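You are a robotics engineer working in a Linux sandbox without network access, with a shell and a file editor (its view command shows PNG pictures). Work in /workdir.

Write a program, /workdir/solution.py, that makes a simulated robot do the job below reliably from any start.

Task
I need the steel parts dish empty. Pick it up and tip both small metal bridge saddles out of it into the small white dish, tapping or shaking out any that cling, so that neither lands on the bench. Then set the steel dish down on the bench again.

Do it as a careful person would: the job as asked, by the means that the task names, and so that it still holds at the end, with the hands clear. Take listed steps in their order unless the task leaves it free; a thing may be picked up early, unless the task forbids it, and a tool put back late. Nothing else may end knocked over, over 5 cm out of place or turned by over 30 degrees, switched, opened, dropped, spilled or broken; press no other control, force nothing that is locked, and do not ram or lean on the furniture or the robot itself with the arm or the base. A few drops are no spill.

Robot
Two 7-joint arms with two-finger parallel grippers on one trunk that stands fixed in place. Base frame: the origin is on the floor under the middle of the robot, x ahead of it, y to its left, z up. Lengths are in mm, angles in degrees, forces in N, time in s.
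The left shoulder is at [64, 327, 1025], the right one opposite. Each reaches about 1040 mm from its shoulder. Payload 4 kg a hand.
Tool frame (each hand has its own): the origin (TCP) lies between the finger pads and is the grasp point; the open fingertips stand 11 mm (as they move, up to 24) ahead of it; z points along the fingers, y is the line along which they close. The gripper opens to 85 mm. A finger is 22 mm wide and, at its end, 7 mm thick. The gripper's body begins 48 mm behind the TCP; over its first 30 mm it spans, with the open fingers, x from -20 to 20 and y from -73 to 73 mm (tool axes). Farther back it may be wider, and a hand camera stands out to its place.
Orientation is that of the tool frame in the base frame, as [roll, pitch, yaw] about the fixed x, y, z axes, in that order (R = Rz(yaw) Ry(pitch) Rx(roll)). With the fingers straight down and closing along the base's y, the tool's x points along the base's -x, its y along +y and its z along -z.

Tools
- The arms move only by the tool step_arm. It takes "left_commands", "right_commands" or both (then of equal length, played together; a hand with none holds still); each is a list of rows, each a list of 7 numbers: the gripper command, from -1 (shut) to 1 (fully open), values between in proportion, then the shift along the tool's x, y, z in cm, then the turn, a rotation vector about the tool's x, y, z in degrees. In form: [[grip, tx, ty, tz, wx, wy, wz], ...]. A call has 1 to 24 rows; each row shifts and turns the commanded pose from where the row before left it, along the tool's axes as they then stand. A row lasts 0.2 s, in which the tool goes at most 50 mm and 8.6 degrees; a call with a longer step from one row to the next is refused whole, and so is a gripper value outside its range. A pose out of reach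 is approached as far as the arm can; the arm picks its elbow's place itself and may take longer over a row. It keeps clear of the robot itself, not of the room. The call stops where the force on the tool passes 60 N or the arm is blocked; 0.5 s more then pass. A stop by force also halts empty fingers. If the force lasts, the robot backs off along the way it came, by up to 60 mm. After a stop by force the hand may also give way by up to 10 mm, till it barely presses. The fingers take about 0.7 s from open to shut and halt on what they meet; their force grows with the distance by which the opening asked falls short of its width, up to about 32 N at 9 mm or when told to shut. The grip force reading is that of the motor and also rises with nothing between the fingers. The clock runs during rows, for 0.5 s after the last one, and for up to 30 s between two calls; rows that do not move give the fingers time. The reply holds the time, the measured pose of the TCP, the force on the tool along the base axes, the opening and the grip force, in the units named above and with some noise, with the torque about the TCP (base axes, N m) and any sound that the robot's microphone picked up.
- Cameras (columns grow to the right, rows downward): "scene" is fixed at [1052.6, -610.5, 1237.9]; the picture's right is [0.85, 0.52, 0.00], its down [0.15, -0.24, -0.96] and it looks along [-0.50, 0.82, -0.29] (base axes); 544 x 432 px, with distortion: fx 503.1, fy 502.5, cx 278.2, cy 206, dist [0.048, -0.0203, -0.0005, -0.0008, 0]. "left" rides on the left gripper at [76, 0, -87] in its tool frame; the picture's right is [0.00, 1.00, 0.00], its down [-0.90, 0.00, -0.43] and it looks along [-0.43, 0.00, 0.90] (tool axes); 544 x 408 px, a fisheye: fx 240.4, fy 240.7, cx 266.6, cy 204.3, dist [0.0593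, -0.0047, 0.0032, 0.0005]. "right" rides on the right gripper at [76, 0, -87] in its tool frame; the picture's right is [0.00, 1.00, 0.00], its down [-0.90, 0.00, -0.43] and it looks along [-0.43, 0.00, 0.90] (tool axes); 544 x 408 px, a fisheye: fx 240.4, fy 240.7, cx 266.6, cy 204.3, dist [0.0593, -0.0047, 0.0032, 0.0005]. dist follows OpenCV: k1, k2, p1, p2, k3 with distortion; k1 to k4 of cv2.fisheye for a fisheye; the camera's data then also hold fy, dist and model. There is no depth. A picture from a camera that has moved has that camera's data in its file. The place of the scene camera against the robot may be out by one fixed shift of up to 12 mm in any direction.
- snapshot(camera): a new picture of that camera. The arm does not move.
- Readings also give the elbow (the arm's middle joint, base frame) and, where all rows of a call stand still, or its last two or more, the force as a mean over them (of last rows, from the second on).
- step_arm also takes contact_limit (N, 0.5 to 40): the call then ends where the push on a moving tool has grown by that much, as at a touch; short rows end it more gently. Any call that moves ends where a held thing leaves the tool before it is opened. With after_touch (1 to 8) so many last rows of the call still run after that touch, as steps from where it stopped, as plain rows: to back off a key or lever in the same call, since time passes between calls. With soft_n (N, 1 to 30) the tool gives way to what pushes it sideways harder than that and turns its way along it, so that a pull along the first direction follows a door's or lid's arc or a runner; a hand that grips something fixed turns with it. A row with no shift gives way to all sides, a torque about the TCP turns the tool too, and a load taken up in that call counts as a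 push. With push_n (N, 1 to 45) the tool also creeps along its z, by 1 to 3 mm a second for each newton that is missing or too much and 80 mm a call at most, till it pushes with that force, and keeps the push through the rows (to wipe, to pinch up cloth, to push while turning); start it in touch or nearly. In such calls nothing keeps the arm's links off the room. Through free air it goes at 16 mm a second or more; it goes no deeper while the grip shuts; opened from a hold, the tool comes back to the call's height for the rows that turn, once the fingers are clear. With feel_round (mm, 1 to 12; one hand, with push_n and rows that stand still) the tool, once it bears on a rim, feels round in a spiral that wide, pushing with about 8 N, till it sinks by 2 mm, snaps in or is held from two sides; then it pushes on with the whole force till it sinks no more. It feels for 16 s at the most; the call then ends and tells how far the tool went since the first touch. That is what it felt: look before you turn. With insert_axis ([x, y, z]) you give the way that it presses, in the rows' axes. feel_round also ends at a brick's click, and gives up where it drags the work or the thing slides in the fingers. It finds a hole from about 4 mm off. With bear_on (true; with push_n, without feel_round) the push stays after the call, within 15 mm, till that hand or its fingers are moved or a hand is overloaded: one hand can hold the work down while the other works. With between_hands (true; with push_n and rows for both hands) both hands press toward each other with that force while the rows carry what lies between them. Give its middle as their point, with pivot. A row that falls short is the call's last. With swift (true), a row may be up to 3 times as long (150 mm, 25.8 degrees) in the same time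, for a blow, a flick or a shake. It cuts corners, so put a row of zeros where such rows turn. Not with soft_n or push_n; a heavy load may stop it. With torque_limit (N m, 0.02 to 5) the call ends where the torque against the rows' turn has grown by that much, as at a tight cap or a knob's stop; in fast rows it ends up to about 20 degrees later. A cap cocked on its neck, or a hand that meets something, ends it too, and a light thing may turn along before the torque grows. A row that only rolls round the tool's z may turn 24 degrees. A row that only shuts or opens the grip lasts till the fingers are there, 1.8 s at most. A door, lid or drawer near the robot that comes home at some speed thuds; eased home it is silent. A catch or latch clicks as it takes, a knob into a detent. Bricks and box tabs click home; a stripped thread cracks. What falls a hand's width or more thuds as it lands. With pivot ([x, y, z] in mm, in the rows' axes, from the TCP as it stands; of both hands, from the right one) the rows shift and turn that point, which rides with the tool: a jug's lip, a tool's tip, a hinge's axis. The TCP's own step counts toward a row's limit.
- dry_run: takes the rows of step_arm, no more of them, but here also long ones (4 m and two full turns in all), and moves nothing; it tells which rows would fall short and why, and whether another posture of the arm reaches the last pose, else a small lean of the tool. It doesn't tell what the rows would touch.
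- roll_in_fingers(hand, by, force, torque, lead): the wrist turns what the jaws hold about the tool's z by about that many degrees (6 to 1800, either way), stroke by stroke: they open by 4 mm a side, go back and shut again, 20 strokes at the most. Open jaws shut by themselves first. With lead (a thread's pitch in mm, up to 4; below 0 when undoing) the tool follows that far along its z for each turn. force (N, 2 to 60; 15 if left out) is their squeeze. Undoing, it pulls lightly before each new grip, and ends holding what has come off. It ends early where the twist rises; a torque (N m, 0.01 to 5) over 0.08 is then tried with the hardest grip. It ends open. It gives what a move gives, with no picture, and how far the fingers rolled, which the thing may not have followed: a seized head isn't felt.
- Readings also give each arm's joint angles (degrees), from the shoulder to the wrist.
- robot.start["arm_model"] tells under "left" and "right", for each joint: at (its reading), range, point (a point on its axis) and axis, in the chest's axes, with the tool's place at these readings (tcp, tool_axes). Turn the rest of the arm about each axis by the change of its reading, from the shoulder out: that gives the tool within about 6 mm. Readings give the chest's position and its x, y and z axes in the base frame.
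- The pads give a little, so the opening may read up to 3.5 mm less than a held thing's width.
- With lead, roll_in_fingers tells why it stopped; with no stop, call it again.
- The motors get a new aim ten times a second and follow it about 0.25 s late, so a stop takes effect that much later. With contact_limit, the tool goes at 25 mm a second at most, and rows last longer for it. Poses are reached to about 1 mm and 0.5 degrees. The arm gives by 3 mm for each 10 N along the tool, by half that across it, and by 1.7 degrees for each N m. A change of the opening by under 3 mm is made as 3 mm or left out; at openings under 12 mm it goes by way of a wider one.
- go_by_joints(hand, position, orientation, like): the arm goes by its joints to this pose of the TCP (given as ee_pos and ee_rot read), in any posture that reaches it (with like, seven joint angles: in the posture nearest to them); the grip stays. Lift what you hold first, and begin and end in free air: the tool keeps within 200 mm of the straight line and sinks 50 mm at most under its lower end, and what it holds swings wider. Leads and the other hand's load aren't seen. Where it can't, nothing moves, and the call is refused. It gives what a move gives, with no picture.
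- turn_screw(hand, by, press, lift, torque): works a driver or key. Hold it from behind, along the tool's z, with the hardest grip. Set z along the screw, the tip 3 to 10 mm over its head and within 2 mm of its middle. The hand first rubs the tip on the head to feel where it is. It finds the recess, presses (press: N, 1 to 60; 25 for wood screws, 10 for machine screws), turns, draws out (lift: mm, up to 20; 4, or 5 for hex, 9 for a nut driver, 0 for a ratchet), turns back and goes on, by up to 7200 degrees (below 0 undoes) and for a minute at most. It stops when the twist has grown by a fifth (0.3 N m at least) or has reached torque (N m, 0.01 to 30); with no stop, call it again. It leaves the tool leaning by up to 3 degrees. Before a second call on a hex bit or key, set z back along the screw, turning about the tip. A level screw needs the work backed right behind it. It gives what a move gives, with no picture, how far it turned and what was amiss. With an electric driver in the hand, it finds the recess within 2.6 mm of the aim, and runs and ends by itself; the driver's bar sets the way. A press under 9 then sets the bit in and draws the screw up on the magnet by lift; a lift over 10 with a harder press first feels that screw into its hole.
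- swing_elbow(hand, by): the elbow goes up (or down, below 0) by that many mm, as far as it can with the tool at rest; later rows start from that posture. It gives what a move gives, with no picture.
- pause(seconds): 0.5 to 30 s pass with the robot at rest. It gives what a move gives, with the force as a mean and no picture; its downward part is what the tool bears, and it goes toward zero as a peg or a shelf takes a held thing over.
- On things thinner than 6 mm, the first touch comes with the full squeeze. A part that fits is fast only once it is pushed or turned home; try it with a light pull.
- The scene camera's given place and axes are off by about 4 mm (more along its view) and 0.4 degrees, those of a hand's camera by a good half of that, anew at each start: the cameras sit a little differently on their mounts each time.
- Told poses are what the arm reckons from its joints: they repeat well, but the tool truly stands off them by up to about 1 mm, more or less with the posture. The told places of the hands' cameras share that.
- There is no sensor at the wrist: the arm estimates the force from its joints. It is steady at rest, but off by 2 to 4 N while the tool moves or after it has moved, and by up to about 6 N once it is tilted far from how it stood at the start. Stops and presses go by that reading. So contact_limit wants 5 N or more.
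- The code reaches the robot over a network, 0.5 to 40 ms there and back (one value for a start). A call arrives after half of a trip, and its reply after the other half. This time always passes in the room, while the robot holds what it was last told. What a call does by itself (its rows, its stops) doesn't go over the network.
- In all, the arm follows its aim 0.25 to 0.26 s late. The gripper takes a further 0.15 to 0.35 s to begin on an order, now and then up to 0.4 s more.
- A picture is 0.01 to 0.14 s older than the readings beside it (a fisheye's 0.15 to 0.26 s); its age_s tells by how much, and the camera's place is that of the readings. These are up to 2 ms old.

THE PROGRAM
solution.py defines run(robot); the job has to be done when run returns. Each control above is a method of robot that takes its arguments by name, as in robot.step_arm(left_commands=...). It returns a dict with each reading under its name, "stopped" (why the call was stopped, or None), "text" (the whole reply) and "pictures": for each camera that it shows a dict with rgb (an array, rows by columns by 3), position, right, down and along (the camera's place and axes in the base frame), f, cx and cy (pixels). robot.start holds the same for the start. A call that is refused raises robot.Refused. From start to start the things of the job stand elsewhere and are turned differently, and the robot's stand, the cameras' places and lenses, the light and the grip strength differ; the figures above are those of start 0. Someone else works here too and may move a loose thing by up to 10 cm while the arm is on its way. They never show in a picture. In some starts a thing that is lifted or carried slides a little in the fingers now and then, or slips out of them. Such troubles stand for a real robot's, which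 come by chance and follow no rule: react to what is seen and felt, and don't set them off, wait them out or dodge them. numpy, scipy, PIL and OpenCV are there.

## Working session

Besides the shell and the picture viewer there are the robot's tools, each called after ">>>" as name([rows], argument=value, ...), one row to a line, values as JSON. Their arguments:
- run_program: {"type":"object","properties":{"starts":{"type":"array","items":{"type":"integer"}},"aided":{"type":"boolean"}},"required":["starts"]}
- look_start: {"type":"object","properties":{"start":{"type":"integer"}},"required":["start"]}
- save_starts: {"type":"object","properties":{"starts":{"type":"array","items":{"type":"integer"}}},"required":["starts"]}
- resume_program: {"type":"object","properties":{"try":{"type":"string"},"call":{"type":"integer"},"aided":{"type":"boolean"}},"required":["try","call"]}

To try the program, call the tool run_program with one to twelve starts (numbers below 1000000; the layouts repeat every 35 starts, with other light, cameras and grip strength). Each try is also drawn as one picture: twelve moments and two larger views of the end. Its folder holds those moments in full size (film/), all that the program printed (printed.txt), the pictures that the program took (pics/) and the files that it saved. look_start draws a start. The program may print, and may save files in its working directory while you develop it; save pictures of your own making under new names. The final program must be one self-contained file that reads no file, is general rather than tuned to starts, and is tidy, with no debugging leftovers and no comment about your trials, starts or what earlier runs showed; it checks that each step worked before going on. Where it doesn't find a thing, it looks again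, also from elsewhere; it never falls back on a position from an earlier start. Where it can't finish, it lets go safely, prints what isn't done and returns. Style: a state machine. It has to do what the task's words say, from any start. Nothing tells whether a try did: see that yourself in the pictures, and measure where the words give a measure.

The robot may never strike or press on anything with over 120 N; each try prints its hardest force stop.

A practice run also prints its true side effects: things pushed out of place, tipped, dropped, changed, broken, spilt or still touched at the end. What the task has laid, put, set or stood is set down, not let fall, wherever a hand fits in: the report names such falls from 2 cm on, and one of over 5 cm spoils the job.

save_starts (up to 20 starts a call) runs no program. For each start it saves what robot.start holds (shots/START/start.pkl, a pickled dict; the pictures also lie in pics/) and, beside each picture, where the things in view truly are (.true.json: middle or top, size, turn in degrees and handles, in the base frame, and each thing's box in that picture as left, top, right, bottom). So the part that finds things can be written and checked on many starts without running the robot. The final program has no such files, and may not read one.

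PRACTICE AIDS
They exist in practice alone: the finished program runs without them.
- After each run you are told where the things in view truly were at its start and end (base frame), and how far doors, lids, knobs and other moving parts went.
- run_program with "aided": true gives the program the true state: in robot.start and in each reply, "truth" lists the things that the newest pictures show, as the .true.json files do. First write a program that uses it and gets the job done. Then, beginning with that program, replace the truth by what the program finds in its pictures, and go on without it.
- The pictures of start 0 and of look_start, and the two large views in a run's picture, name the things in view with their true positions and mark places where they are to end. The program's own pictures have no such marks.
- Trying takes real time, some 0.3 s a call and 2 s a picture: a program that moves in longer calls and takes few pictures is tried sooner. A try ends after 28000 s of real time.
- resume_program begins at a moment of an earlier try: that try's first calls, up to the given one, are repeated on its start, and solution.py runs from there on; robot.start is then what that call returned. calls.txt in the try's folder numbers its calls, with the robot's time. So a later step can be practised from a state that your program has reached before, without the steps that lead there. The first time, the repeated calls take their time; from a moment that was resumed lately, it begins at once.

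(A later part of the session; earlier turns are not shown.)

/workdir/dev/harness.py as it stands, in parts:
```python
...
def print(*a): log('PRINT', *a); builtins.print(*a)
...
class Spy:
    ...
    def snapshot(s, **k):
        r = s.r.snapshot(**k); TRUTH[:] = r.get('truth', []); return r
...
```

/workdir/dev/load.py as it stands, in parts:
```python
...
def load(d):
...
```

```bash
cd /workdir && cat solution.py | sed -n 480,1000p
```

```text
        return path

    def span(self, dish):
        """How far the arm must span to have the dish there."""
        return self.arm.span(dish * self.tool)

    def span_over(self, middle):
        return self.span(self.upright(middle + 35 * UP))

    def span_to_pour(self, white):
        return self.span(self.pouring(white, READY_TILT))

    def crowding(self, dish, white):
        """How much room the hand lacks, to the white dish and to the bench, with the steel dish there."""
        points = (dish * self.tool).place(self.BULGES) - white
        room = np.maximum(np.linalg.norm(points * FLAT, axis=1) - WHITE.radius, points[:, 2])
        return max(0.0, 12 - room.min(), 5 - WHITE.height - points[:, 2].min())

    def awkwardness(self, steel, white):
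        """Least with a middling lean and the lip toward the white dish, which then need not be crossed."""
        facing = unit(self.axes(white, 35)[:, 0] * FLAT) @ unit((steel - white) * FLAT)
        # Pinched on the arm's own side, the saddles slide out one behind the other.
        own_side = (self.side > 0) == (self.arm.name == "right")
        return max(self.lean - 40, 0.1 * (40 - self.lean)) + 40 * max(0.5 - facing, 0) + 5 * (not own_side)


def pinches(arms):
    return [Pinch(arm, side, lean) for arm in arms for side in (1, -1) for lean in range(30, 60, 5)]


# ---------------------------------------------------------------- the job

class State(Enum):
    FIND = auto()           # both dishes, roughly
    LOOK = auto()           # choose the arm and look at the white dish from near
    CHECK = auto()          # look into the steel dish as it stands on the bench
    GRASP = auto()          # pinch its wall and lift it a little
    CARRY = auto()          # one leg: toward the white dish or, once empty, back
    TILT = auto()           # bring the lip over the white dish and check the aim
    POUR = auto()
    SHAKE = auto()          # for a saddle that clings
    LEVEL = auto()          # back to upright, beside the white dish
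    SET_DOWN = auto()
    RESCUE = auto()         # lift the steel dish off the white one after a fall
    CONFIRM = auto()        # look into the white dish and round it
    GIVE_UP = auto()
    DONE = auto()


class Job:
    """Each state is a method of the same name that returns the next state."""

    LIMITS = {State.FIND: 5, State.LOOK: 16, State.GRASP: 14, State.POUR: 4, State.RESCUE: 6}
    REGRIPS = 5
    # How far the dish may have slid in the fingers before it is gripped anew.
    SLIDE_UPRIGHT, SLIDE_TILTED, SLIDE_EMPTY = 4.0, 11.0, 9.0

    def __init__(self, robot):
        self.robot = robot
        self.arms = [Arm(robot, "left"), Arm(robot, "right")]
        self.visits = Counter()
        self.bench, self.bench_felt = BENCH_GUESS[2], False
        self.steel = self.white = None      # the rims' middles, as they stand on the bench
        self.home = None                    # where the steel dish goes back to
        self.pinch = None
        self.hold = None                    # the held dish in the tool frame
        self.first_hold = self.first_width = None
        self.tilted = self.emptied = self.handing_over = False
        self.regrips = 0
        self.trouble = "the saddles stay in the steel dish"

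    @property
    def arm(self):
        return self.pinch.arm

    def run(self):
        state = State.FIND
        while state is not State.DONE:
            self.visits[state] += 1
            if self.visits[state] > self.LIMITS.get(state, 80):
                state = State.GIVE_UP
            try:
                state = getattr(self, state.name.lower())()
            except (Trouble, self.robot.Refused) as trouble:
                self.trouble = str(trouble)
                print(f"Trouble in {state.name}: {trouble}")
                state = self.after_trouble(state)

    def after_trouble(self, state):
        if state is State.GIVE_UP:
            return State.DONE
        if self.hold is not None:
            return State.LEVEL if self.tilted and self.gripping() else State.SET_DOWN
        if state in (State.FIND, State.LOOK, State.CHECK) and self.visits[State.TILT]:
            return State.RESCUE
        return State.LOOK if state in (State.GRASP, State.SET_DOWN) else State.FIND

    # ------------------------------------------------------------ planning

    def standing(self, shape, place):
        """The rim's middle of a dish that stands on the bench under place."""
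        return place * FLAT + (self.bench + shape.height) * UP

    def beside_white(self):
        """Where tilting begins: between the dishes, so surely over the bench."""
        distance = gap(self.steel, self.white)
        if distance < BESIDE + 30:
            return self.steel
        return self.standing(STEEL, self.white + (self.steel - self.white) * BESIDE / distance)

    def choose_pinch(self):
        """The easiest pinch. If no arm reaches both dishes, one that can bring the steel dish nearer."""
        goal = self.home if self.emptied else self.beside_white()

        def rank(pinch):
            taking, going = pinch.span_over(self.steel), pinch.span_over(goal)
            if not self.emptied:
                going = max(going, pinch.span_to_pour(self.white))
            span = taking if going > FULL_SPAN else max(taking, going)
            crowding = max(pinch.crowding(pinch.upright(place), self.white) for place in (self.steel, goal))
            cost = max(span - EASY_SPAN, 0) + 0.01 * span + 3 * crowding + 3 * pinch.arm.resting
            return taking > FULL_SPAN, going > FULL_SPAN, cost + pinch.awkwardness(self.steel, self.white)

        self.pinch = min(pinches([self.arm] if self.emptied else self.arms), key=rank)
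        out_of_reach, self.handing_over, _ = rank(self.pinch)
        if out_of_reach and self.emptied:
            self.home = self.steel
        elif out_of_reach:
            raise Trouble("the steel dish is out of reach")
        self.make_way(self.arm)

    def choose_fallen_pinch(self, fallen):
        """Takes the pinch that needs the least turning. Returns the dish's pose with x toward that pinch."""
        def cost(option):
            pinch, dish = option
            span = max(self.arm.span(pinch.astride(dish, depth)) for depth in (-60, 0))
            lack = pinch.crowding(dish, self.white) + max(span - EASY_SPAN, 0)
            return 5 * lack + dish.offset(pinch.upright(dish.p))[1] + 0.5 * abs(pinch.lean - 40)

        dishes = [fallen * Pose(np.zeros(3), turn(UP, angle)) for angle in range(0, 360, 10)]
        self.pinch, dish = min(((pinch, dish) for pinch in pinches([self.arm]) for dish in dishes), key=cost)
        return dish

    def clear_of_white(self):
        """Moves the place meant for the steel dish away from the white dish, if that has come too near."""
        if gap(self.steel, self.white) < 95:
            self.steel = self.standing(STEEL, self.white + BESIDE * unit((self.steel - self.white) * FLAT))

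    def make_way(self, arm):
        for other in self.arms:
            if other is not arm:
                other.park()

    # ------------------------------------------------------------ looking

    def overviews(self):
        """Sets of pictures of the bench: the scene camera's at first, then those of each hand."""
        if self.visits[State.FIND] == 1:
            yield [Picture(self.robot.start["pictures"]["scene"])]
        for arm in self.arms if self.visits[State.FIND] % 2 else self.arms[::-1]:
            self.make_way(arm)
            pictures = []
            for share in (0.0, 0.7):
                target = np.array([BENCH_GUESS[0], share * arm.shoulder[1], self.bench])
                arm.visit(arm.viewpoint(target, height=230))
                pictures.append(arm.look())
            yield pictures

    def locate(self, shape, near, avoid):
        """Looks at a dish from above until two views agree. Returns its middle and the last picture."""
        earlier = None
        for height, aside in ((70, 0), (70, 8), (70, 0), (130, 15), (70, -10), (70, 0)):
            self.arm.visit(self.arm.viewpoint(self.standing(shape, near), height, aside))
            picture = self.arm.look()
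            middle = sight(picture, shape, self.standing(shape, near), avoid)
            if middle is not None:
                if earlier is not None and gap(middle, earlier) < 6 and height < 100:
                    return middle, picture
                near = earlier = middle
        raise Trouble(f"the {shape.name} is not seen standing where it was")

    def watch_hold(self):
        """Measures how the dish lies in the fingers now. Returns the picture and the dish's pose."""
        if not self.gripping():
            raise Trouble("the steel dish has left the fingers")
        picture, tool = self.arm.look(), self.arm.pose()
        fits = []
        for slide, spread in ((0, (3, 3, 4, 4, 5)), (6, (4, 5, 6, 10, 9))):
            fits.append(fit_dish(picture, STEEL, tool * self.hold * Pose(slide * DOWN_THE_WALL), spread))
            if fits[-1][1] > 0.88:
                break
        dish, support = max(fits, key=lambda fit: fit[1])
        if support < 0.65:
            raise Trouble("the steel dish is not seen in the fingers")
        self.hold = tool.inverse() * dish
        return picture, dish

    def sight_white(self, picture, dish, margin):
        """The white dish's middle as seen past the held dish, or None."""
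        body = np.vstack([circle(STEEL.radius, 0, 36), circle(32, -STEEL.height, 18)])
        picture.hide(dish.place(body), margin)
        middle = sight(picture, WHITE, self.white, None, doubt=1.0)
        return None if middle is None else self.standing(WHITE, middle)

    def watch_white(self, picture, dish):
        """Measures the white dish's place anew in the hand's picture. Returns whether it is seen."""
        middle = self.sight_white(picture, dish, margin=3)
        self.white = self.white if middle is None else middle
        return middle is not None

    def white_has_moved(self, dish):
        """Asks the scene camera, which is too coarse to aim by but often sees past the hand."""
        picture = Picture(self.robot.snapshot(camera="scene")["pictures"]["scene"])
        middle = self.sight_white(picture, dish, margin=9)
        if middle is None or gap(middle, self.white) < 40 or self.regrips >= self.REGRIPS:
            return False
        self.white = middle
        self.regrips += 1
        print("The white dish has moved; setting the steel dish down to look at it from near.")
        return True

    # ------------------------------------------------------------ holding

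    def gripping(self):
        return 1.2 < self.arm.read("width") < 9

    def slide(self):
        """How far the dish has slid. The jaws also close a little as they leave its curved wall."""
        change = self.first_hold.inverse() * self.hold
        seen = max(-change.p[2], 0.5 * change.tilt())
        felt = 4 * (self.first_width - self.arm.read("width"))
        return (seen + felt) / 2

    def wants_regrip(self, tolerated):
        if self.slide() <= tolerated or self.regrips >= self.REGRIPS:
            return False
        self.regrips += 1
        print("The steel dish has slid in the fingers; setting it down for a new grip.")
        return True

    def tool_for(self, dish):
        return dish * self.hold.inverse()

    def move_dish(self, dishes, **options):
        self.arm.move(*map(self.tool_for, dishes), **options)

    def swing_dish(self, dishes):
        """Moves the dish briskly along a path that may bend inward where the arm is too short for it."""
        tools = [self.arm.within(self.tool_for(dish), FULL_SPAN) for dish in dishes]
        self.arm.move(*tools, mm=60, degrees=16, swift=True)

    def feel_for_floor(self):
        """Lowers the fingers astride the wall until the inner one touches the floor."""
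        def down_the_wall(depth):
            return self.pinch.astride(self.pinch.upright(self.steel), depth)

        arm = self.arm
        arm.grip = AJAR
        arm.move(down_the_wall(-45))
        middle = sight(arm.look(), STEEL, self.steel, self.white)
        if middle is None or gap(middle, self.steel) > 10:
            self.steel = self.steel if middle is None else middle
            raise Trouble("the steel dish is no longer under the hand")
        self.steel = np.append(middle[:2], (middle[2] + self.steel[2]) / 2)

        try:
            arm.move(down_the_wall(-36), down_the_wall(-8), mm=10)
            arm.set_grip(NARROW)
            if not arm.touch(down_the_wall(14), mm=1.5, force=5):
                raise Trouble("the finger did not find the steel dish's floor")
        except Trouble:
            self.let_go()
            raise
        wall = self.pinch.axes(self.steel) @ DOWN_THE_WALL
        depth = float((arm.pose().p - down_the_wall(0).p) @ wall)
        arm.follow([down_the_wall(depth - 0.7)])
        self.steel = self.steel + depth * wall[2] * UP

    def let_go(self):
        self.hold, self.tilted = None, False
        self.arm.set_grip(AJAR)
        self.arm.move(self.arm.aim.shifted(-45 * self.pinch.axes(self.steel) @ DOWN_THE_WALL), mm=15)

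    # ------------------------------------------------------------ states

    def find(self):
        found = {STEEL: (None, 0.33), WHITE: (None, 0.36)}
        for pictures in self.overviews():
            for shape in found:
                avoid = found[STEEL][0] if shape is WHITE else None
                plane = Pose(self.standing(shape, BENCH_GUESS))
                rims = [find_rim(picture, shape, plane, SEARCH_REACH, avoid) for picture in pictures]
                found[shape] = max(found[shape], *rims, key=lambda rim: rim[1])
            missing = [shape.name for shape in found if found[shape][0] is None]
            if not missing:
                self.steel, self.white = found[STEEL][0], found[WHITE][0]
                return State.LOOK
        raise Trouble(" and ".join(missing) + " not found")

    def look(self):
        self.choose_pinch()
        if not self.handing_over:
            self.white = self.standing(WHITE, self.locate(WHITE, self.white, self.steel)[0])
        return State.CHECK

    def check(self):
        self.steel, picture = self.locate(STEEL, self.steel, self.white)
        self.emptied = self.visits[State.POUR] > 0 and not shows_parts(picture, STEEL, Pose(self.steel))
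        arm = self.arm
        self.choose_pinch()
        may_grasp = self.visits[State.GRASP] < self.LIMITS[State.GRASP]
        if self.emptied and (gap(self.steel, self.home) < 25 or not may_grasp):
            return State.CONFIRM
        return State.GRASP if self.arm is arm else State.LOOK

    def grasp(self):
        arm = self.arm
        self.feel_for_floor()
        expected = self.pinch.upright(self.steel)
        self.hold = arm.pose().inverse() * expected
        arm.set_grip(SHUT)
        picture = arm.look()
        dish, support = fit_dish(picture, STEEL, expected, (3, 3, 5, 1, 1))
        if not self.gripping() or support < 0.7:
            raise Trouble("the pinch has missed the wall")

        # The touch gives the true height, and with it the camera's error along its view.
        felt = self.steel[2] - STEEL.height
        self.bench, self.bench_felt = min(felt, self.bench) if self.bench_felt else felt, True
        error = (self.bench + STEEL.height - dish.p[2]) / picture.axes[2, 2]
        arm.camera_shift += error
        dish = dish.shifted(error * picture.axes[2])

        self.steel, self.white = dish.p, self.standing(WHITE, self.white)
        self.home = self.steel if self.home is None else self.home
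        self.hold = self.first_hold = arm.pose().inverse() * dish
        self.first_width = arm.read("width")
        self.move_dish([self.pinch.upright(self.steel + CARRY_HEIGHT * UP)], mm=8)
        return State.CARRY

    def carry(self):
        picture, dish = self.watch_hold()
        if not (self.watch_white(picture, dish) or self.emptied) and self.white_has_moved(dish):
            return State.SET_DOWN
        goal = self.home if self.emptied else self.beside_white()
        distance = gap(goal, self.steel)
        arrived = distance < 3
        if arrived and self.emptied:
            return State.SET_DOWN
        if self.wants_regrip(self.SLIDE_EMPTY if self.emptied else self.SLIDE_UPRIGHT):
            return State.SET_DOWN
        if arrived and self.pinch.span_to_pour(self.white) < FULL_SPAN:
            return State.TILT

        room = min(100, gap(self.steel, self.white) - 1)
        leg = []
        for share in np.linspace(0, 1, 6)[1:] / max(1, math.ceil(distance / 150)):
            place = self.steel + share * (goal - self.steel) * FLAT
            dish = self.pinch.upright(place + CARRY_HEIGHT * UP)
            if arrived or self.pinch.span(dish) > FULL_SPAN or gap(place, self.white) < room:
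                break
            leg.append(dish)
        if not leg:
            # This is as far as this pinch can bring it, so this is where it will stand in the end.
            self.home = self.steel
            return State.SET_DOWN
        self.move_dish(leg)
        self.steel = self.standing(STEEL, leg[-1].p)
        return State.CARRY

    def tilt(self):
        self.tilted = True
        self.swing_dish(self.pinch.tilting(self.steel + CARRY_HEIGHT * UP, self.white)[1:])
        aimed_at = self.white
        if not self.watch_white(*self.watch_hold()) or gap(self.white, aimed_at) > 15:
            raise Trouble("the white dish is not under the lip")
        return State.LEVEL if self.wants_regrip(self.SLIDE_TILTED) else State.POUR

    def pour(self):
        tilts = (66, 72, 77, 81, 85, 89, 93, 97, 103, POUR_TILT)
        self.move_dish([self.pinch.pouring(self.white, tilt) for tilt in tilts])
        picture, dish = self.watch_hold()
        # If an earlier pour left one in, it may cling where the fingers hide it.
        if shows_parts(picture, STEEL, dish) or self.visits[State.POUR] > 1:
            return State.SHAKE
        self.emptied = True
        return State.LEVEL

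    def shake(self):
        for stroke in (15, 25, 40):
            low, high = (self.pinch.pouring(self.white, POUR_TILT + 5, rise) for rise in (3, 3 + stroke))
            self.move_dish([low] + [high, high, low, low] * 3, mm=150, swift=True)
            picture, dish = self.watch_hold()
            self.emptied = not shows_parts(picture, STEEL, dish)
            if self.emptied or self.slide() > self.SLIDE_TILTED:
                break
        return State.LEVEL

    def level(self):
        self.tilted = False
        self.clear_of_white()
        path = self.pinch.tilting(self.steel + CARRY_HEIGHT * UP, self.white)
        path += [self.pinch.pouring(self.white, tilt) for tilt in (71, 84, 97)]
        tilt = (self.arm.pose() * self.hold).tilt()
        self.swing_dish([dish for dish in reversed(path) if dish.tilt() < tilt + 3])
        return State.CARRY if self.emptied else State.SET_DOWN

    def set_down(self):
        """Sets the dish down, if the hand still has it, and takes the hand off."""
        if self.gripping():
            above, below = (self.tool_for(self.pinch.upright(self.steel + z * UP)) for z in (9, -25))
            self.arm.follow([above], mm=15)
            if not self.arm.touch(below, mm=2, force=8):
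                print("The bench was not felt under the steel dish.")
        elif self.tilted and not self.emptied:
            print("The steel dish fell while tipped; a saddle may have been thrown out of sight.")
        self.let_go()
        return State.CHECK if self.emptied else State.LOOK

    def rescue(self):
        arm = self.arm
        arm.visit(arm.viewpoint(self.white, height=90, aside=(0, 12, -12)[self.visits[State.RESCUE] % 3]))
        picture = arm.look()
        white = sight(picture, WHITE, self.white, None, doubt=1.0)
        self.white = self.white if white is None else self.standing(WHITE, white)
        fallen = sight_fallen(picture, self.white)
        if fallen is None:
            raise Trouble("the steel dish is not seen on the white dish")
        dish = self.choose_fallen_pinch(fallen)
        arm.grip = AJAR
        arm.move(*(arm.within(self.pinch.astride(dish, depth), FULL_SPAN) for depth in (-60, -45)))
        dish, support = fit_dish(arm.look(), STEEL, dish, (3, 3, 4, 4, 4))
        if support < 0.7:
            raise Trouble("the fallen steel dish is not seen under the hand")

        # It lies loose and would tip under a touch, so the fingers stop short of its floor.
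        arm.move(self.pinch.astride(dish, -25), mm=10)
        arm.touch(self.pinch.astride(dish, -3), mm=3, force=5)
        self.hold = arm.pose().inverse() * dish
        arm.set_grip(SHUT)
        if not self.gripping():
            raise Trouble("the pinch has missed the wall")
        self.move_dish([dish.shifted(20 * UP)], mm=8)
        self.clear_of_white()
        over = (self.white[2] + STEEL.height + 15) * UP
        self.swing_dish([self.pinch.upright(place * FLAT + over) for place in (dish.p, self.steel)])
        return State.SET_DOWN

    def confirm(self):
        middle, picture = self.locate(WHITE, self.white, self.steel)
        if shows_strays(picture, [(WHITE, middle), (STEEL, self.steel)]):
            print("Not done: the steel dish stands empty, but a saddle seems to lie on the bench.")
        elif not shows_parts(picture, WHITE, Pose(middle)):
            print("Not done: the steel dish stands empty, but no saddle is seen in the white dish.")
        else:
            print("Done: the steel dish stands empty; saddles are seen in the white dish and none beside it.")
        self.arm.withdraw()
        return State.DONE

    def give_up(self):
        left = "checking that both dishes stand as they should" if self.emptied else "emptying the steel dish"
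        print(f"Not done: {left} ({self.trouble}).")
        if self.hold is not None:
            if self.tilted and self.gripping():
                self.level()
            self.set_down()
        for arm in self.arms:
            arm.withdraw()
        return State.DONE


def run(robot):
    Job(robot).run()
```

View /workdir/runs/019_start2026/film.png

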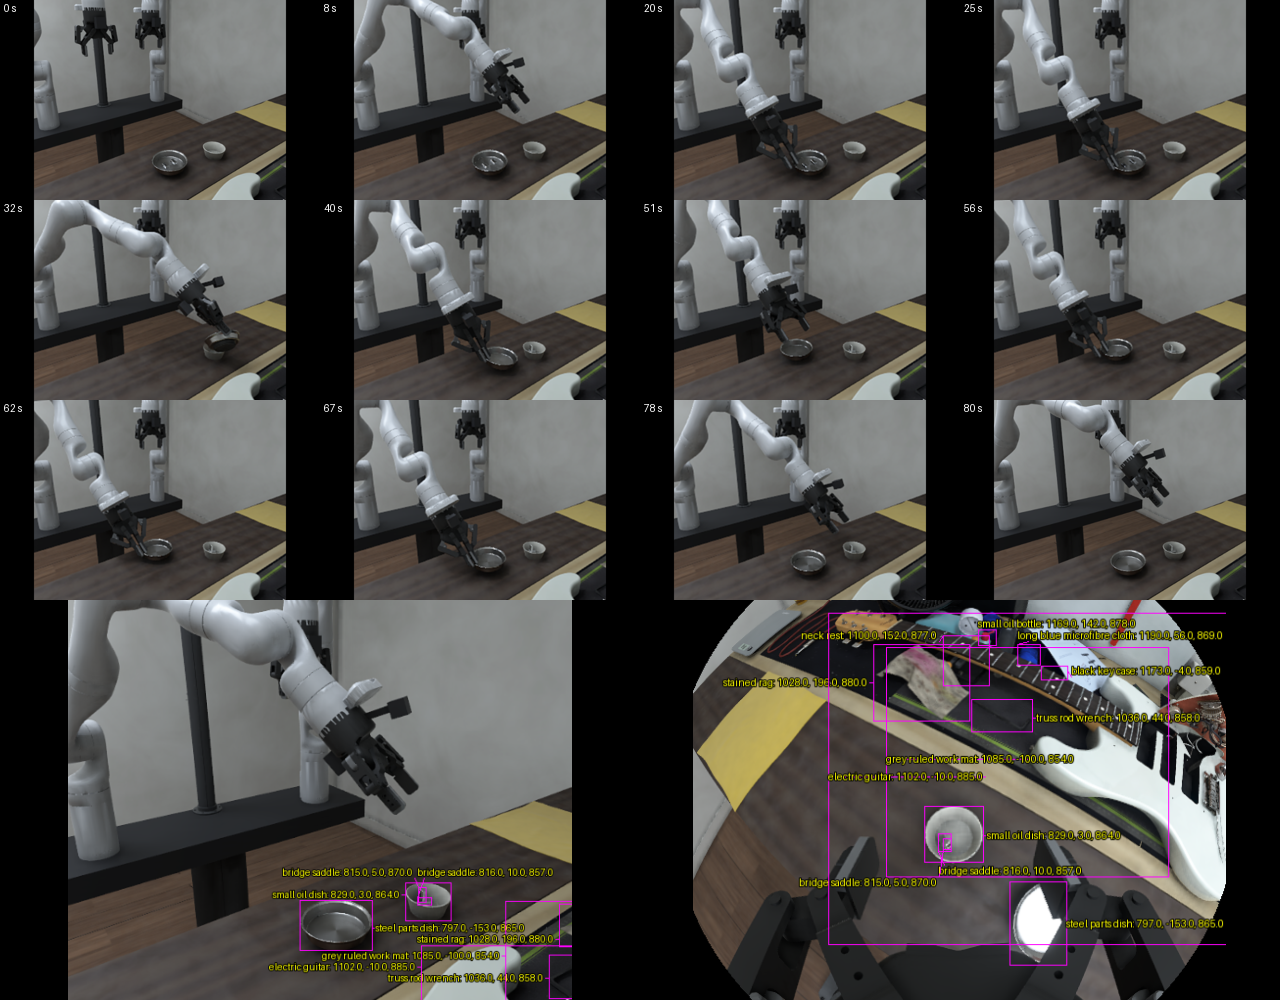

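```bash
cd /workdir && cat runs/019_start2026/calls.txt | cut -c1-150; ls runs/019_start2026/pics | tail -20; ls runs/019_start2026/film
```

```text
1 8.4 s go_by_joints
2 9.5 s step_arm
3 9.5 s snapshot
4 10.9 s step_arm
5 11.0 s snapshot
6 12.8 s step_arm
7 12.8 s snapshot
8 14.1 s step_arm
9 14.1 s snapshot
10 16.3 s step_arm
11 16.3 s snapshot
12 18.2 s step_arm
13 19.8 s step_arm
14 22.7 s step_arm
15 23.4 s step_arm
16 24.9 s step_arm
17 25.0 s snapshot
18 26.5 s step_arm
19 26.6 s snapshot
20 28.8 s step_arm
21 28.8 s snapshot
22 31.6 s step_arm
23 31.6 s snapshot
24 35.3 s step_arm
25 35.3 s snapshot
26 39.6 s step_arm
27 39.6 s snapshot
28 41.8 s step_arm
29 41.9 s snapshot
30 42.9 s step_arm
31 45.2 s step_arm
32 46.9 s step_arm
33 48.5 s step_arm
34 50.6 s step_arm
35 50.6 s snapshot
36 52.0 s step_arm
37 52.0 s snapshot
38 54.2 s step_arm
39 54.2 s snapshot
40 55.9 s step_arm
41 57.5 s step_arm
42 59.5 s step_arm
43 60.2 s step_arm
44 61.8 s step_arm
45 61.8 s snapshot
46 63.3 s step_arm
47 63.3 s snapshot
48 65.5 s step_arm
49 65.5 s snapshot
50 66.8 s step_arm
51 69.3 s step_arm
52 70.9 s step_arm
53 72.4 s step_arm
54 74.3 s step_arm
55 74.3 s snapshot
56 75.7 s step_arm
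57 75.7 s snapshot
58 77.6 s step_arm
59 77.6 s snapshot
60 78.9 s step_arm
61 78.9 s snapshot
62 80.3 s step_arm
043_right.json
043_right.png
045_right.json
045_right.png
047_right.json
047_right.png
055_right.json
055_right.png
057_right.json
057_right.png
059_right.json
059_right.png
067_right.json
067_right.png
069_right.json
069_right.png
072_right.json
072_right.png
074_right.json
074_right.png
00_0s.png
01_8s.png
02_20s.png
03_25s.png
04_32s.png
05_40s.png
06_51s.png
07_56s.png
08_62s.png
09_67s.png
10_78s.png
11_80s.png
```

```bash
cd /workdir && ls runs/019_start2026/pics | grep png | tr '\n' ' '; python3 - <<'E'
import glob, json
from PIL import Image, ImageDraw
fs=sorted(glob.glob('runs/019_start2026/pics/*_right.png'))
for f in fs:
    j=json.load(open(f[:-4]+'.json'))
    print(f[-13:], [round(v) for v in j['position']], j.get('age_s'))
sel=fs[6:15]
W=Image.new('RGB',(544*3,408*3))
for i,f in enumerate(sel):
    im=Image.open(f).convert('RGB'); ImageDraw.Draw(im).text((5,5),f[-13:],fill=(255,255,0))
    W.paste(im,(544*(i%3),408*(i//3)))
W.save('/tmp/m2026.png')
E
```

```text
000_left.png 000_right.png 000_scene.png 004_right.png 006_right.png 008_right.png 011_right.png 013_right.png 021_right.png 023_right.png 025_right.png 028_right.png 030_right.png 033_right.png 035_right.png 043_right.png 045_right.png 047_right.png 055_right.png 057_right.png 059_right.png 067_right.png 069_right.png 072_right.png 074_right.png 000_right.png [346, -184, 1227] 0.251
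004_right.png [767, -14, 1064] 0.251
006_right.png [780, -29, 1064] 0.237
008_right.png [733, -162, 1066] 0.245
011_right.png [747, -173, 1066] 0.248
013_right.png [779, -253, 1039] 0.249
021_right.png [778, -240, 995] 0.236
023_right.png [780, -237, 1012] 0.249
025_right.png [793, -221, 1006] 0.23
028_right.png [830, 4, 1076] 0.245
030_right.png [687, 49, 973] 0.249
033_right.png [803, -211, 1009] 0.233
035_right.png [791, -262, 1000] 0.258
043_right.png [744, -165, 1064] 0.258
045_right.png [674, -164, 1064] 0.26
047_right.png [708, -243, 1034] 0.259
055_right.png [707, -231, 995] 0.263
057_right.png [706, -231, 1010] 0.245
059_right.png [777, -240, 1012] 0.247
067_right.png [744, -165, 1064] 0.238
069_right.png [746, -175, 1064] 0.263
072_right.png [776, -21, 1062] 0.259
074_right.png [783, -28, 1061] 0.261
```

View /tmp/m2026.png

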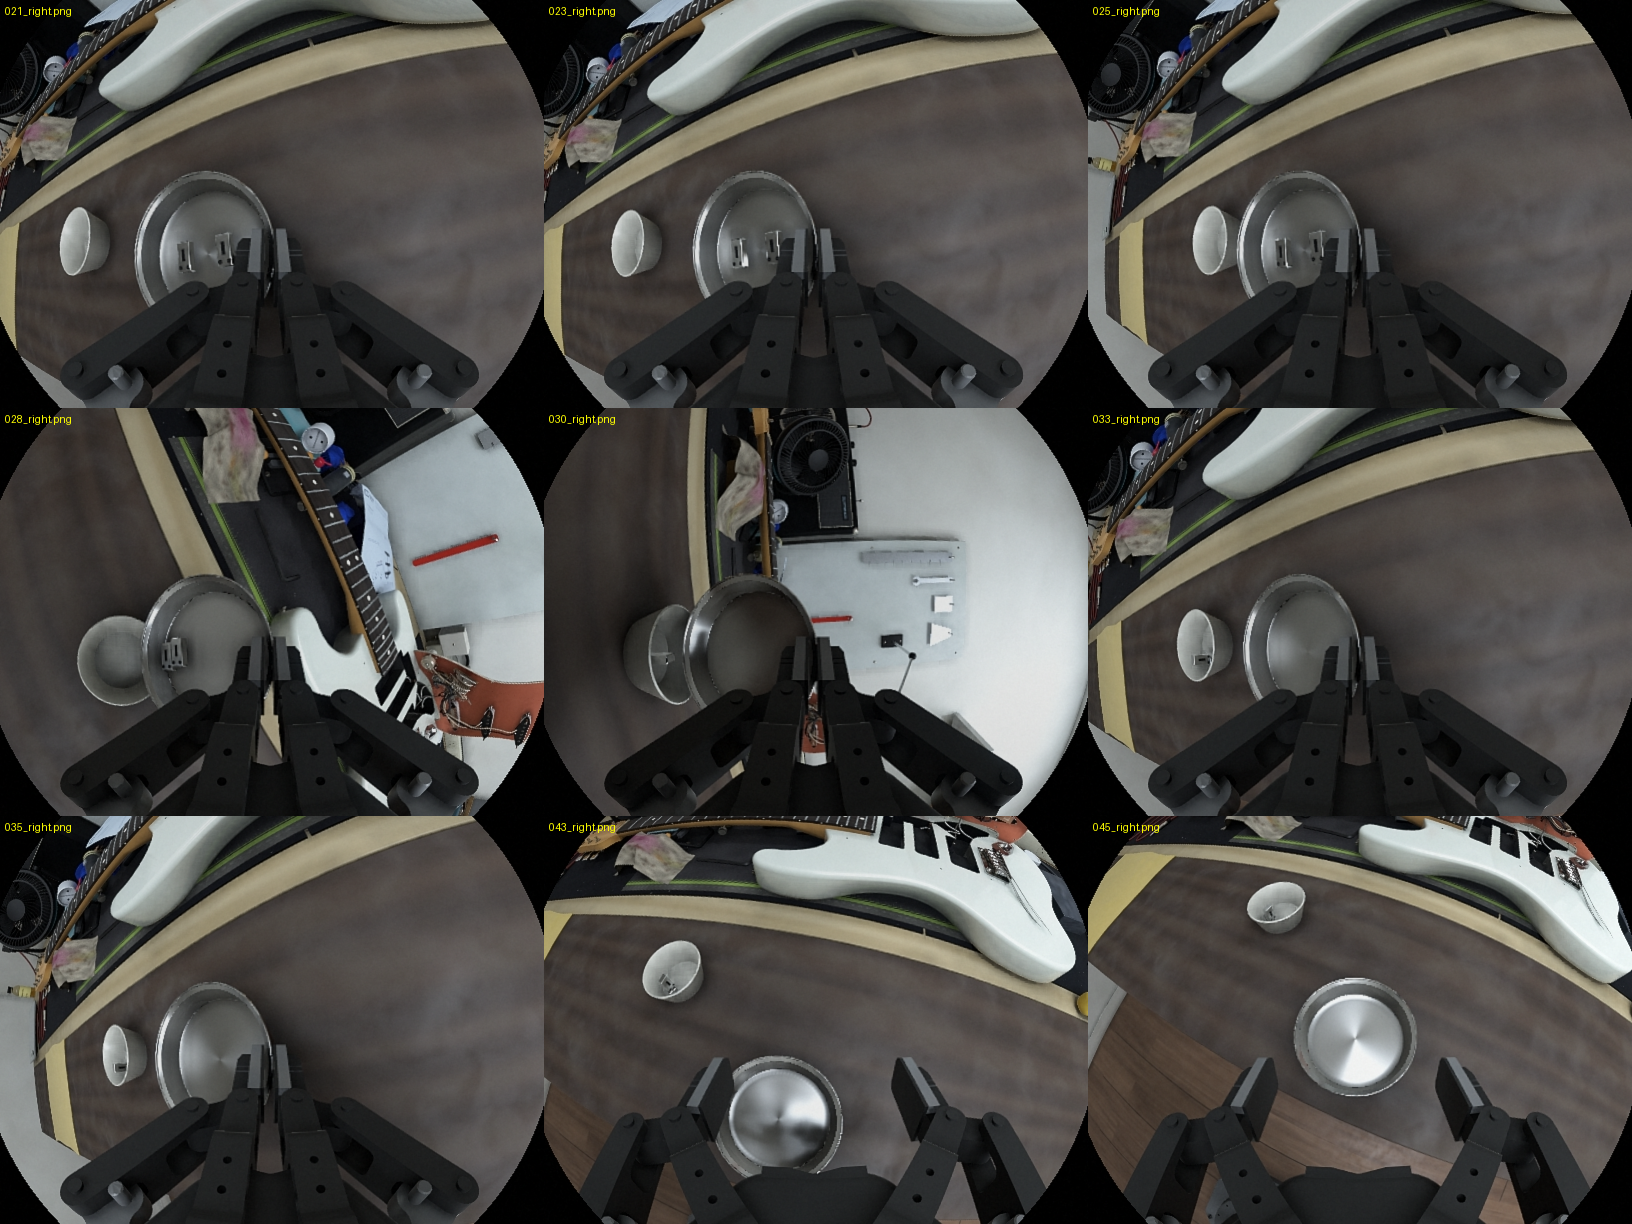

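```bash
cd /workdir && cat > solution.py <<'E'
def run(robot):
    r = robot.snapshot(camera="scene")
    for t in r.get("truth", []):
        if "dish" in str(t.get("name")):
            print(t)
    print(r["text"][:600])
E
```

```text
(no output)
```

>>> resume_program(try="019_start2026", call=33, aided=true)

```text
start 2026: the program ran to its end; ended at 48 s after 1 calls; force stops 0; side effects: none; picture: runs/020_start2026/film.png
truly, at the start (base frame, mm): steel parts dish middle [800.0, -150.0, 865.0], turned -90.0 degrees; small oil dish middle [829.0, 3.0, 864.0], turned 96.0 degrees; bridge saddle middle [800.0, -165.0, 867.0], turned -90.0 degrees; bridge saddle middle [800.0, -135.0, 867.0], turned -90.0 degrees
truly, at the end (base frame, mm): steel parts dish middle [783.0, -150.0, 865.0], turned -94.0 degrees; small oil dish middle [829.0, 3.0, 864.0], turned 96.0 degrees; bridge saddle middle [816.0, 10.0, 857.0], turned 150.0 degrees; bridge saddle middle [815.0, 5.0, 870.0], turned -7.0 degrees; electric guitar middle [1102.0, -10.0, 885.0], turned -90.0 degrees; grey ruled work mat middle [1085.0, -100.0, 854.0], turned -90.0 degrees; truss rod wrench middle [1036.0, 44.0, 858.0], turned -90.0 degrees; earth lead middle [1185.0, -304.0, 916.0]; cross screwdriver middle [937.0, -625.0, 865.0], turned -88.0 degrees; loaded pickguard middle [1185.0, -327.0, 1034.0], turned -84.0 degrees
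{'name': 'steel parts dish', 'centre': [785.0, -150.0, 865.0], 'size': [100.0, 98.0, 30.0], 'yaw': -94.0, 'tilt': 0, 'foot_top_z': [850.0, 880.0]}
{'name': 'small oil dish', 'centre': [829.0, 3.0, 864.0], 'size': [68.0, 66.0, 29.0], 'yaw': 96.0, 'tilt': 0, 'foot_top_z': [850.0, 879.0]}
taken
```

```bash
cd /workdir && cat > solution.py <<'E'
def run(robot):
    for _ in range(4):
        r = robot.snapshot(camera="scene")
        print([t["centre"] for t in r.get("truth", []) if t["name"].startswith("steel")])
        r = robot.pause(seconds=0.5)
        print(r["time_s"], r["right_ee_pos"], r["right_width"], r["right_wrist_force"])
E
```

```text
(no output)
```

>>> resume_program(try="019_start2026", call=33, aided=true)

```text
start 2026: the program ran to its end; ended at 53 s after 8 calls; force stops 0; side effects: none; picture: runs/021_start2026/film.png
truly, at the start (base frame, mm): steel parts dish middle [800.0, -150.0, 865.0], turned -90.0 degrees; small oil dish middle [829.0, 3.0, 864.0], turned 96.0 degrees; bridge saddle middle [800.0, -165.0, 867.0], turned -90.0 degrees; bridge saddle middle [800.0, -135.0, 867.0], turned -90.0 degrees
truly, at the end (base frame, mm): steel parts dish middle [724.0, -142.0, 865.0], turned -92.0 degrees; small oil dish middle [829.0, 3.0, 864.0], turned 96.0 degrees; bridge saddle middle [816.0, 10.0, 857.0], turned 150.0 degrees; bridge saddle middle [815.0, 5.0, 870.0], turned -7.0 degrees; electric guitar middle [1102.0, -10.0, 885.0], turned -90.0 degrees; grey ruled work mat middle [1085.0, -100.0, 854.0], turned -90.0 degrees; truss rod wrench middle [1036.0, 44.0, 858.0], turned -90.0 degrees; earth lead middle [1185.0, -304.0, 916.0]; cross screwdriver middle [937.0, -625.0, 865.0], turned -88.0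 degrees; loaded pickguard middle [1185.0, -327.0, 1034.0], turned -84.0 degrees
[[785.0, -150.0, 865.0]]
49.5 [778.2, -214.3, 931.2] 18.6 [0.6, 0.7, 0.9]
[[724.0, -142.0, 865.0]]
50.6 [778.2, -214.3, 931.2] 18.6 [0.8, 0.8, 1.1]
[[724.0, -142.0, 865.0]]
51.6 [778.2, -214.3, 931.2] 18.6 [0.7, 1.0, 0.8]
[[724.0, -142.0, 865.0]]
52.7 [778.2, -214.3, 931.2] 18.6 [0.6, 1.2, 0.9]
```

View /workdir/runs/021_start2026/film.png

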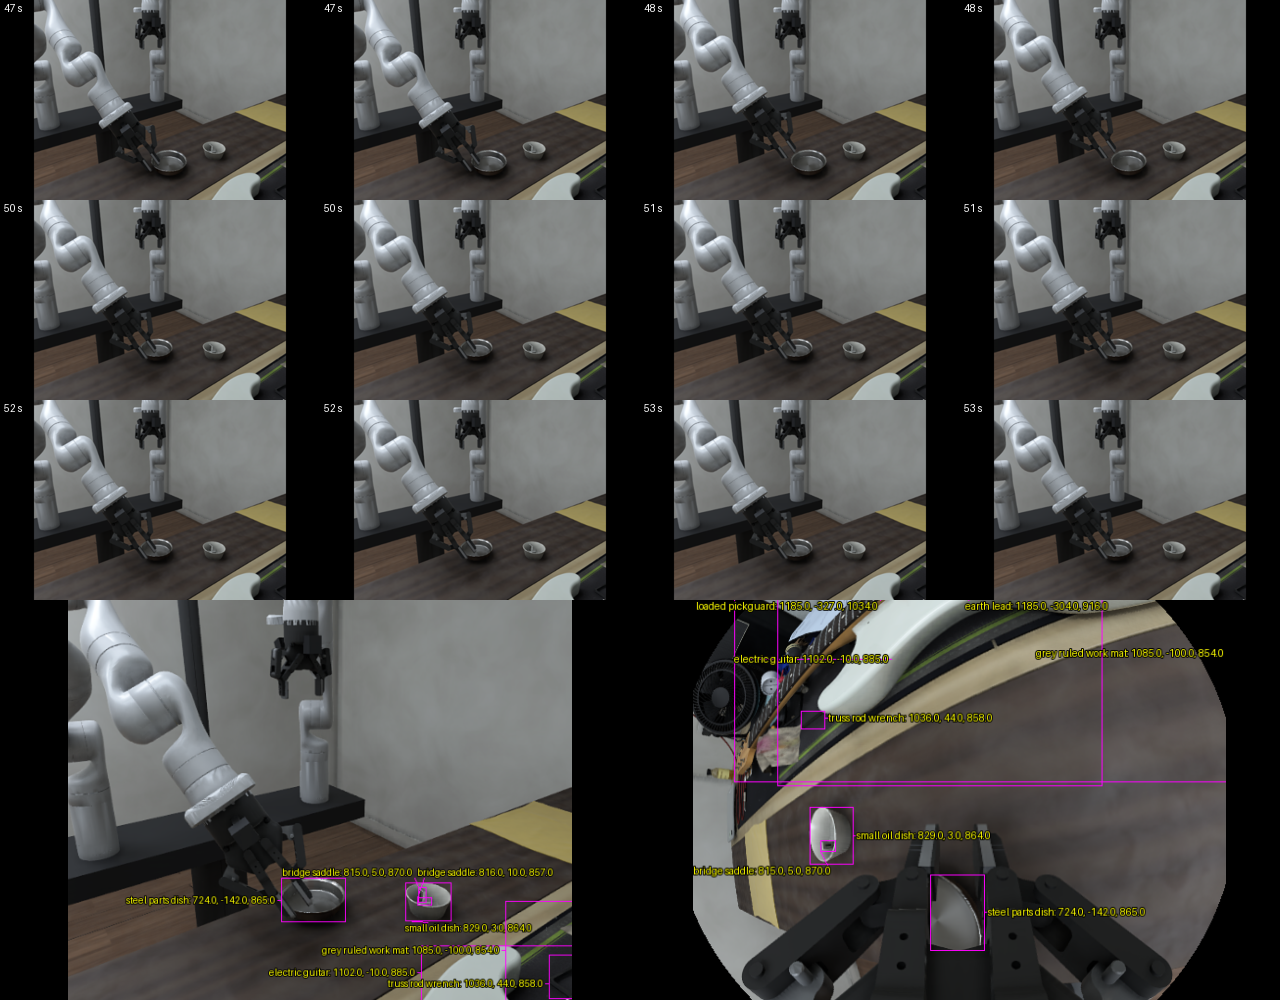

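```bash
cd /workdir && cat src/*.py > solution.py && md5sum solution.py && ls runs/021_start2026/pics
```

```text
6427a81b6d9445e864f764bb2a370986  solution.py
043_scene.json
043_scene.png
045_scene.json
045_scene.png
047_scene.json
047_scene.png
049_scene.json
049_scene.png
```

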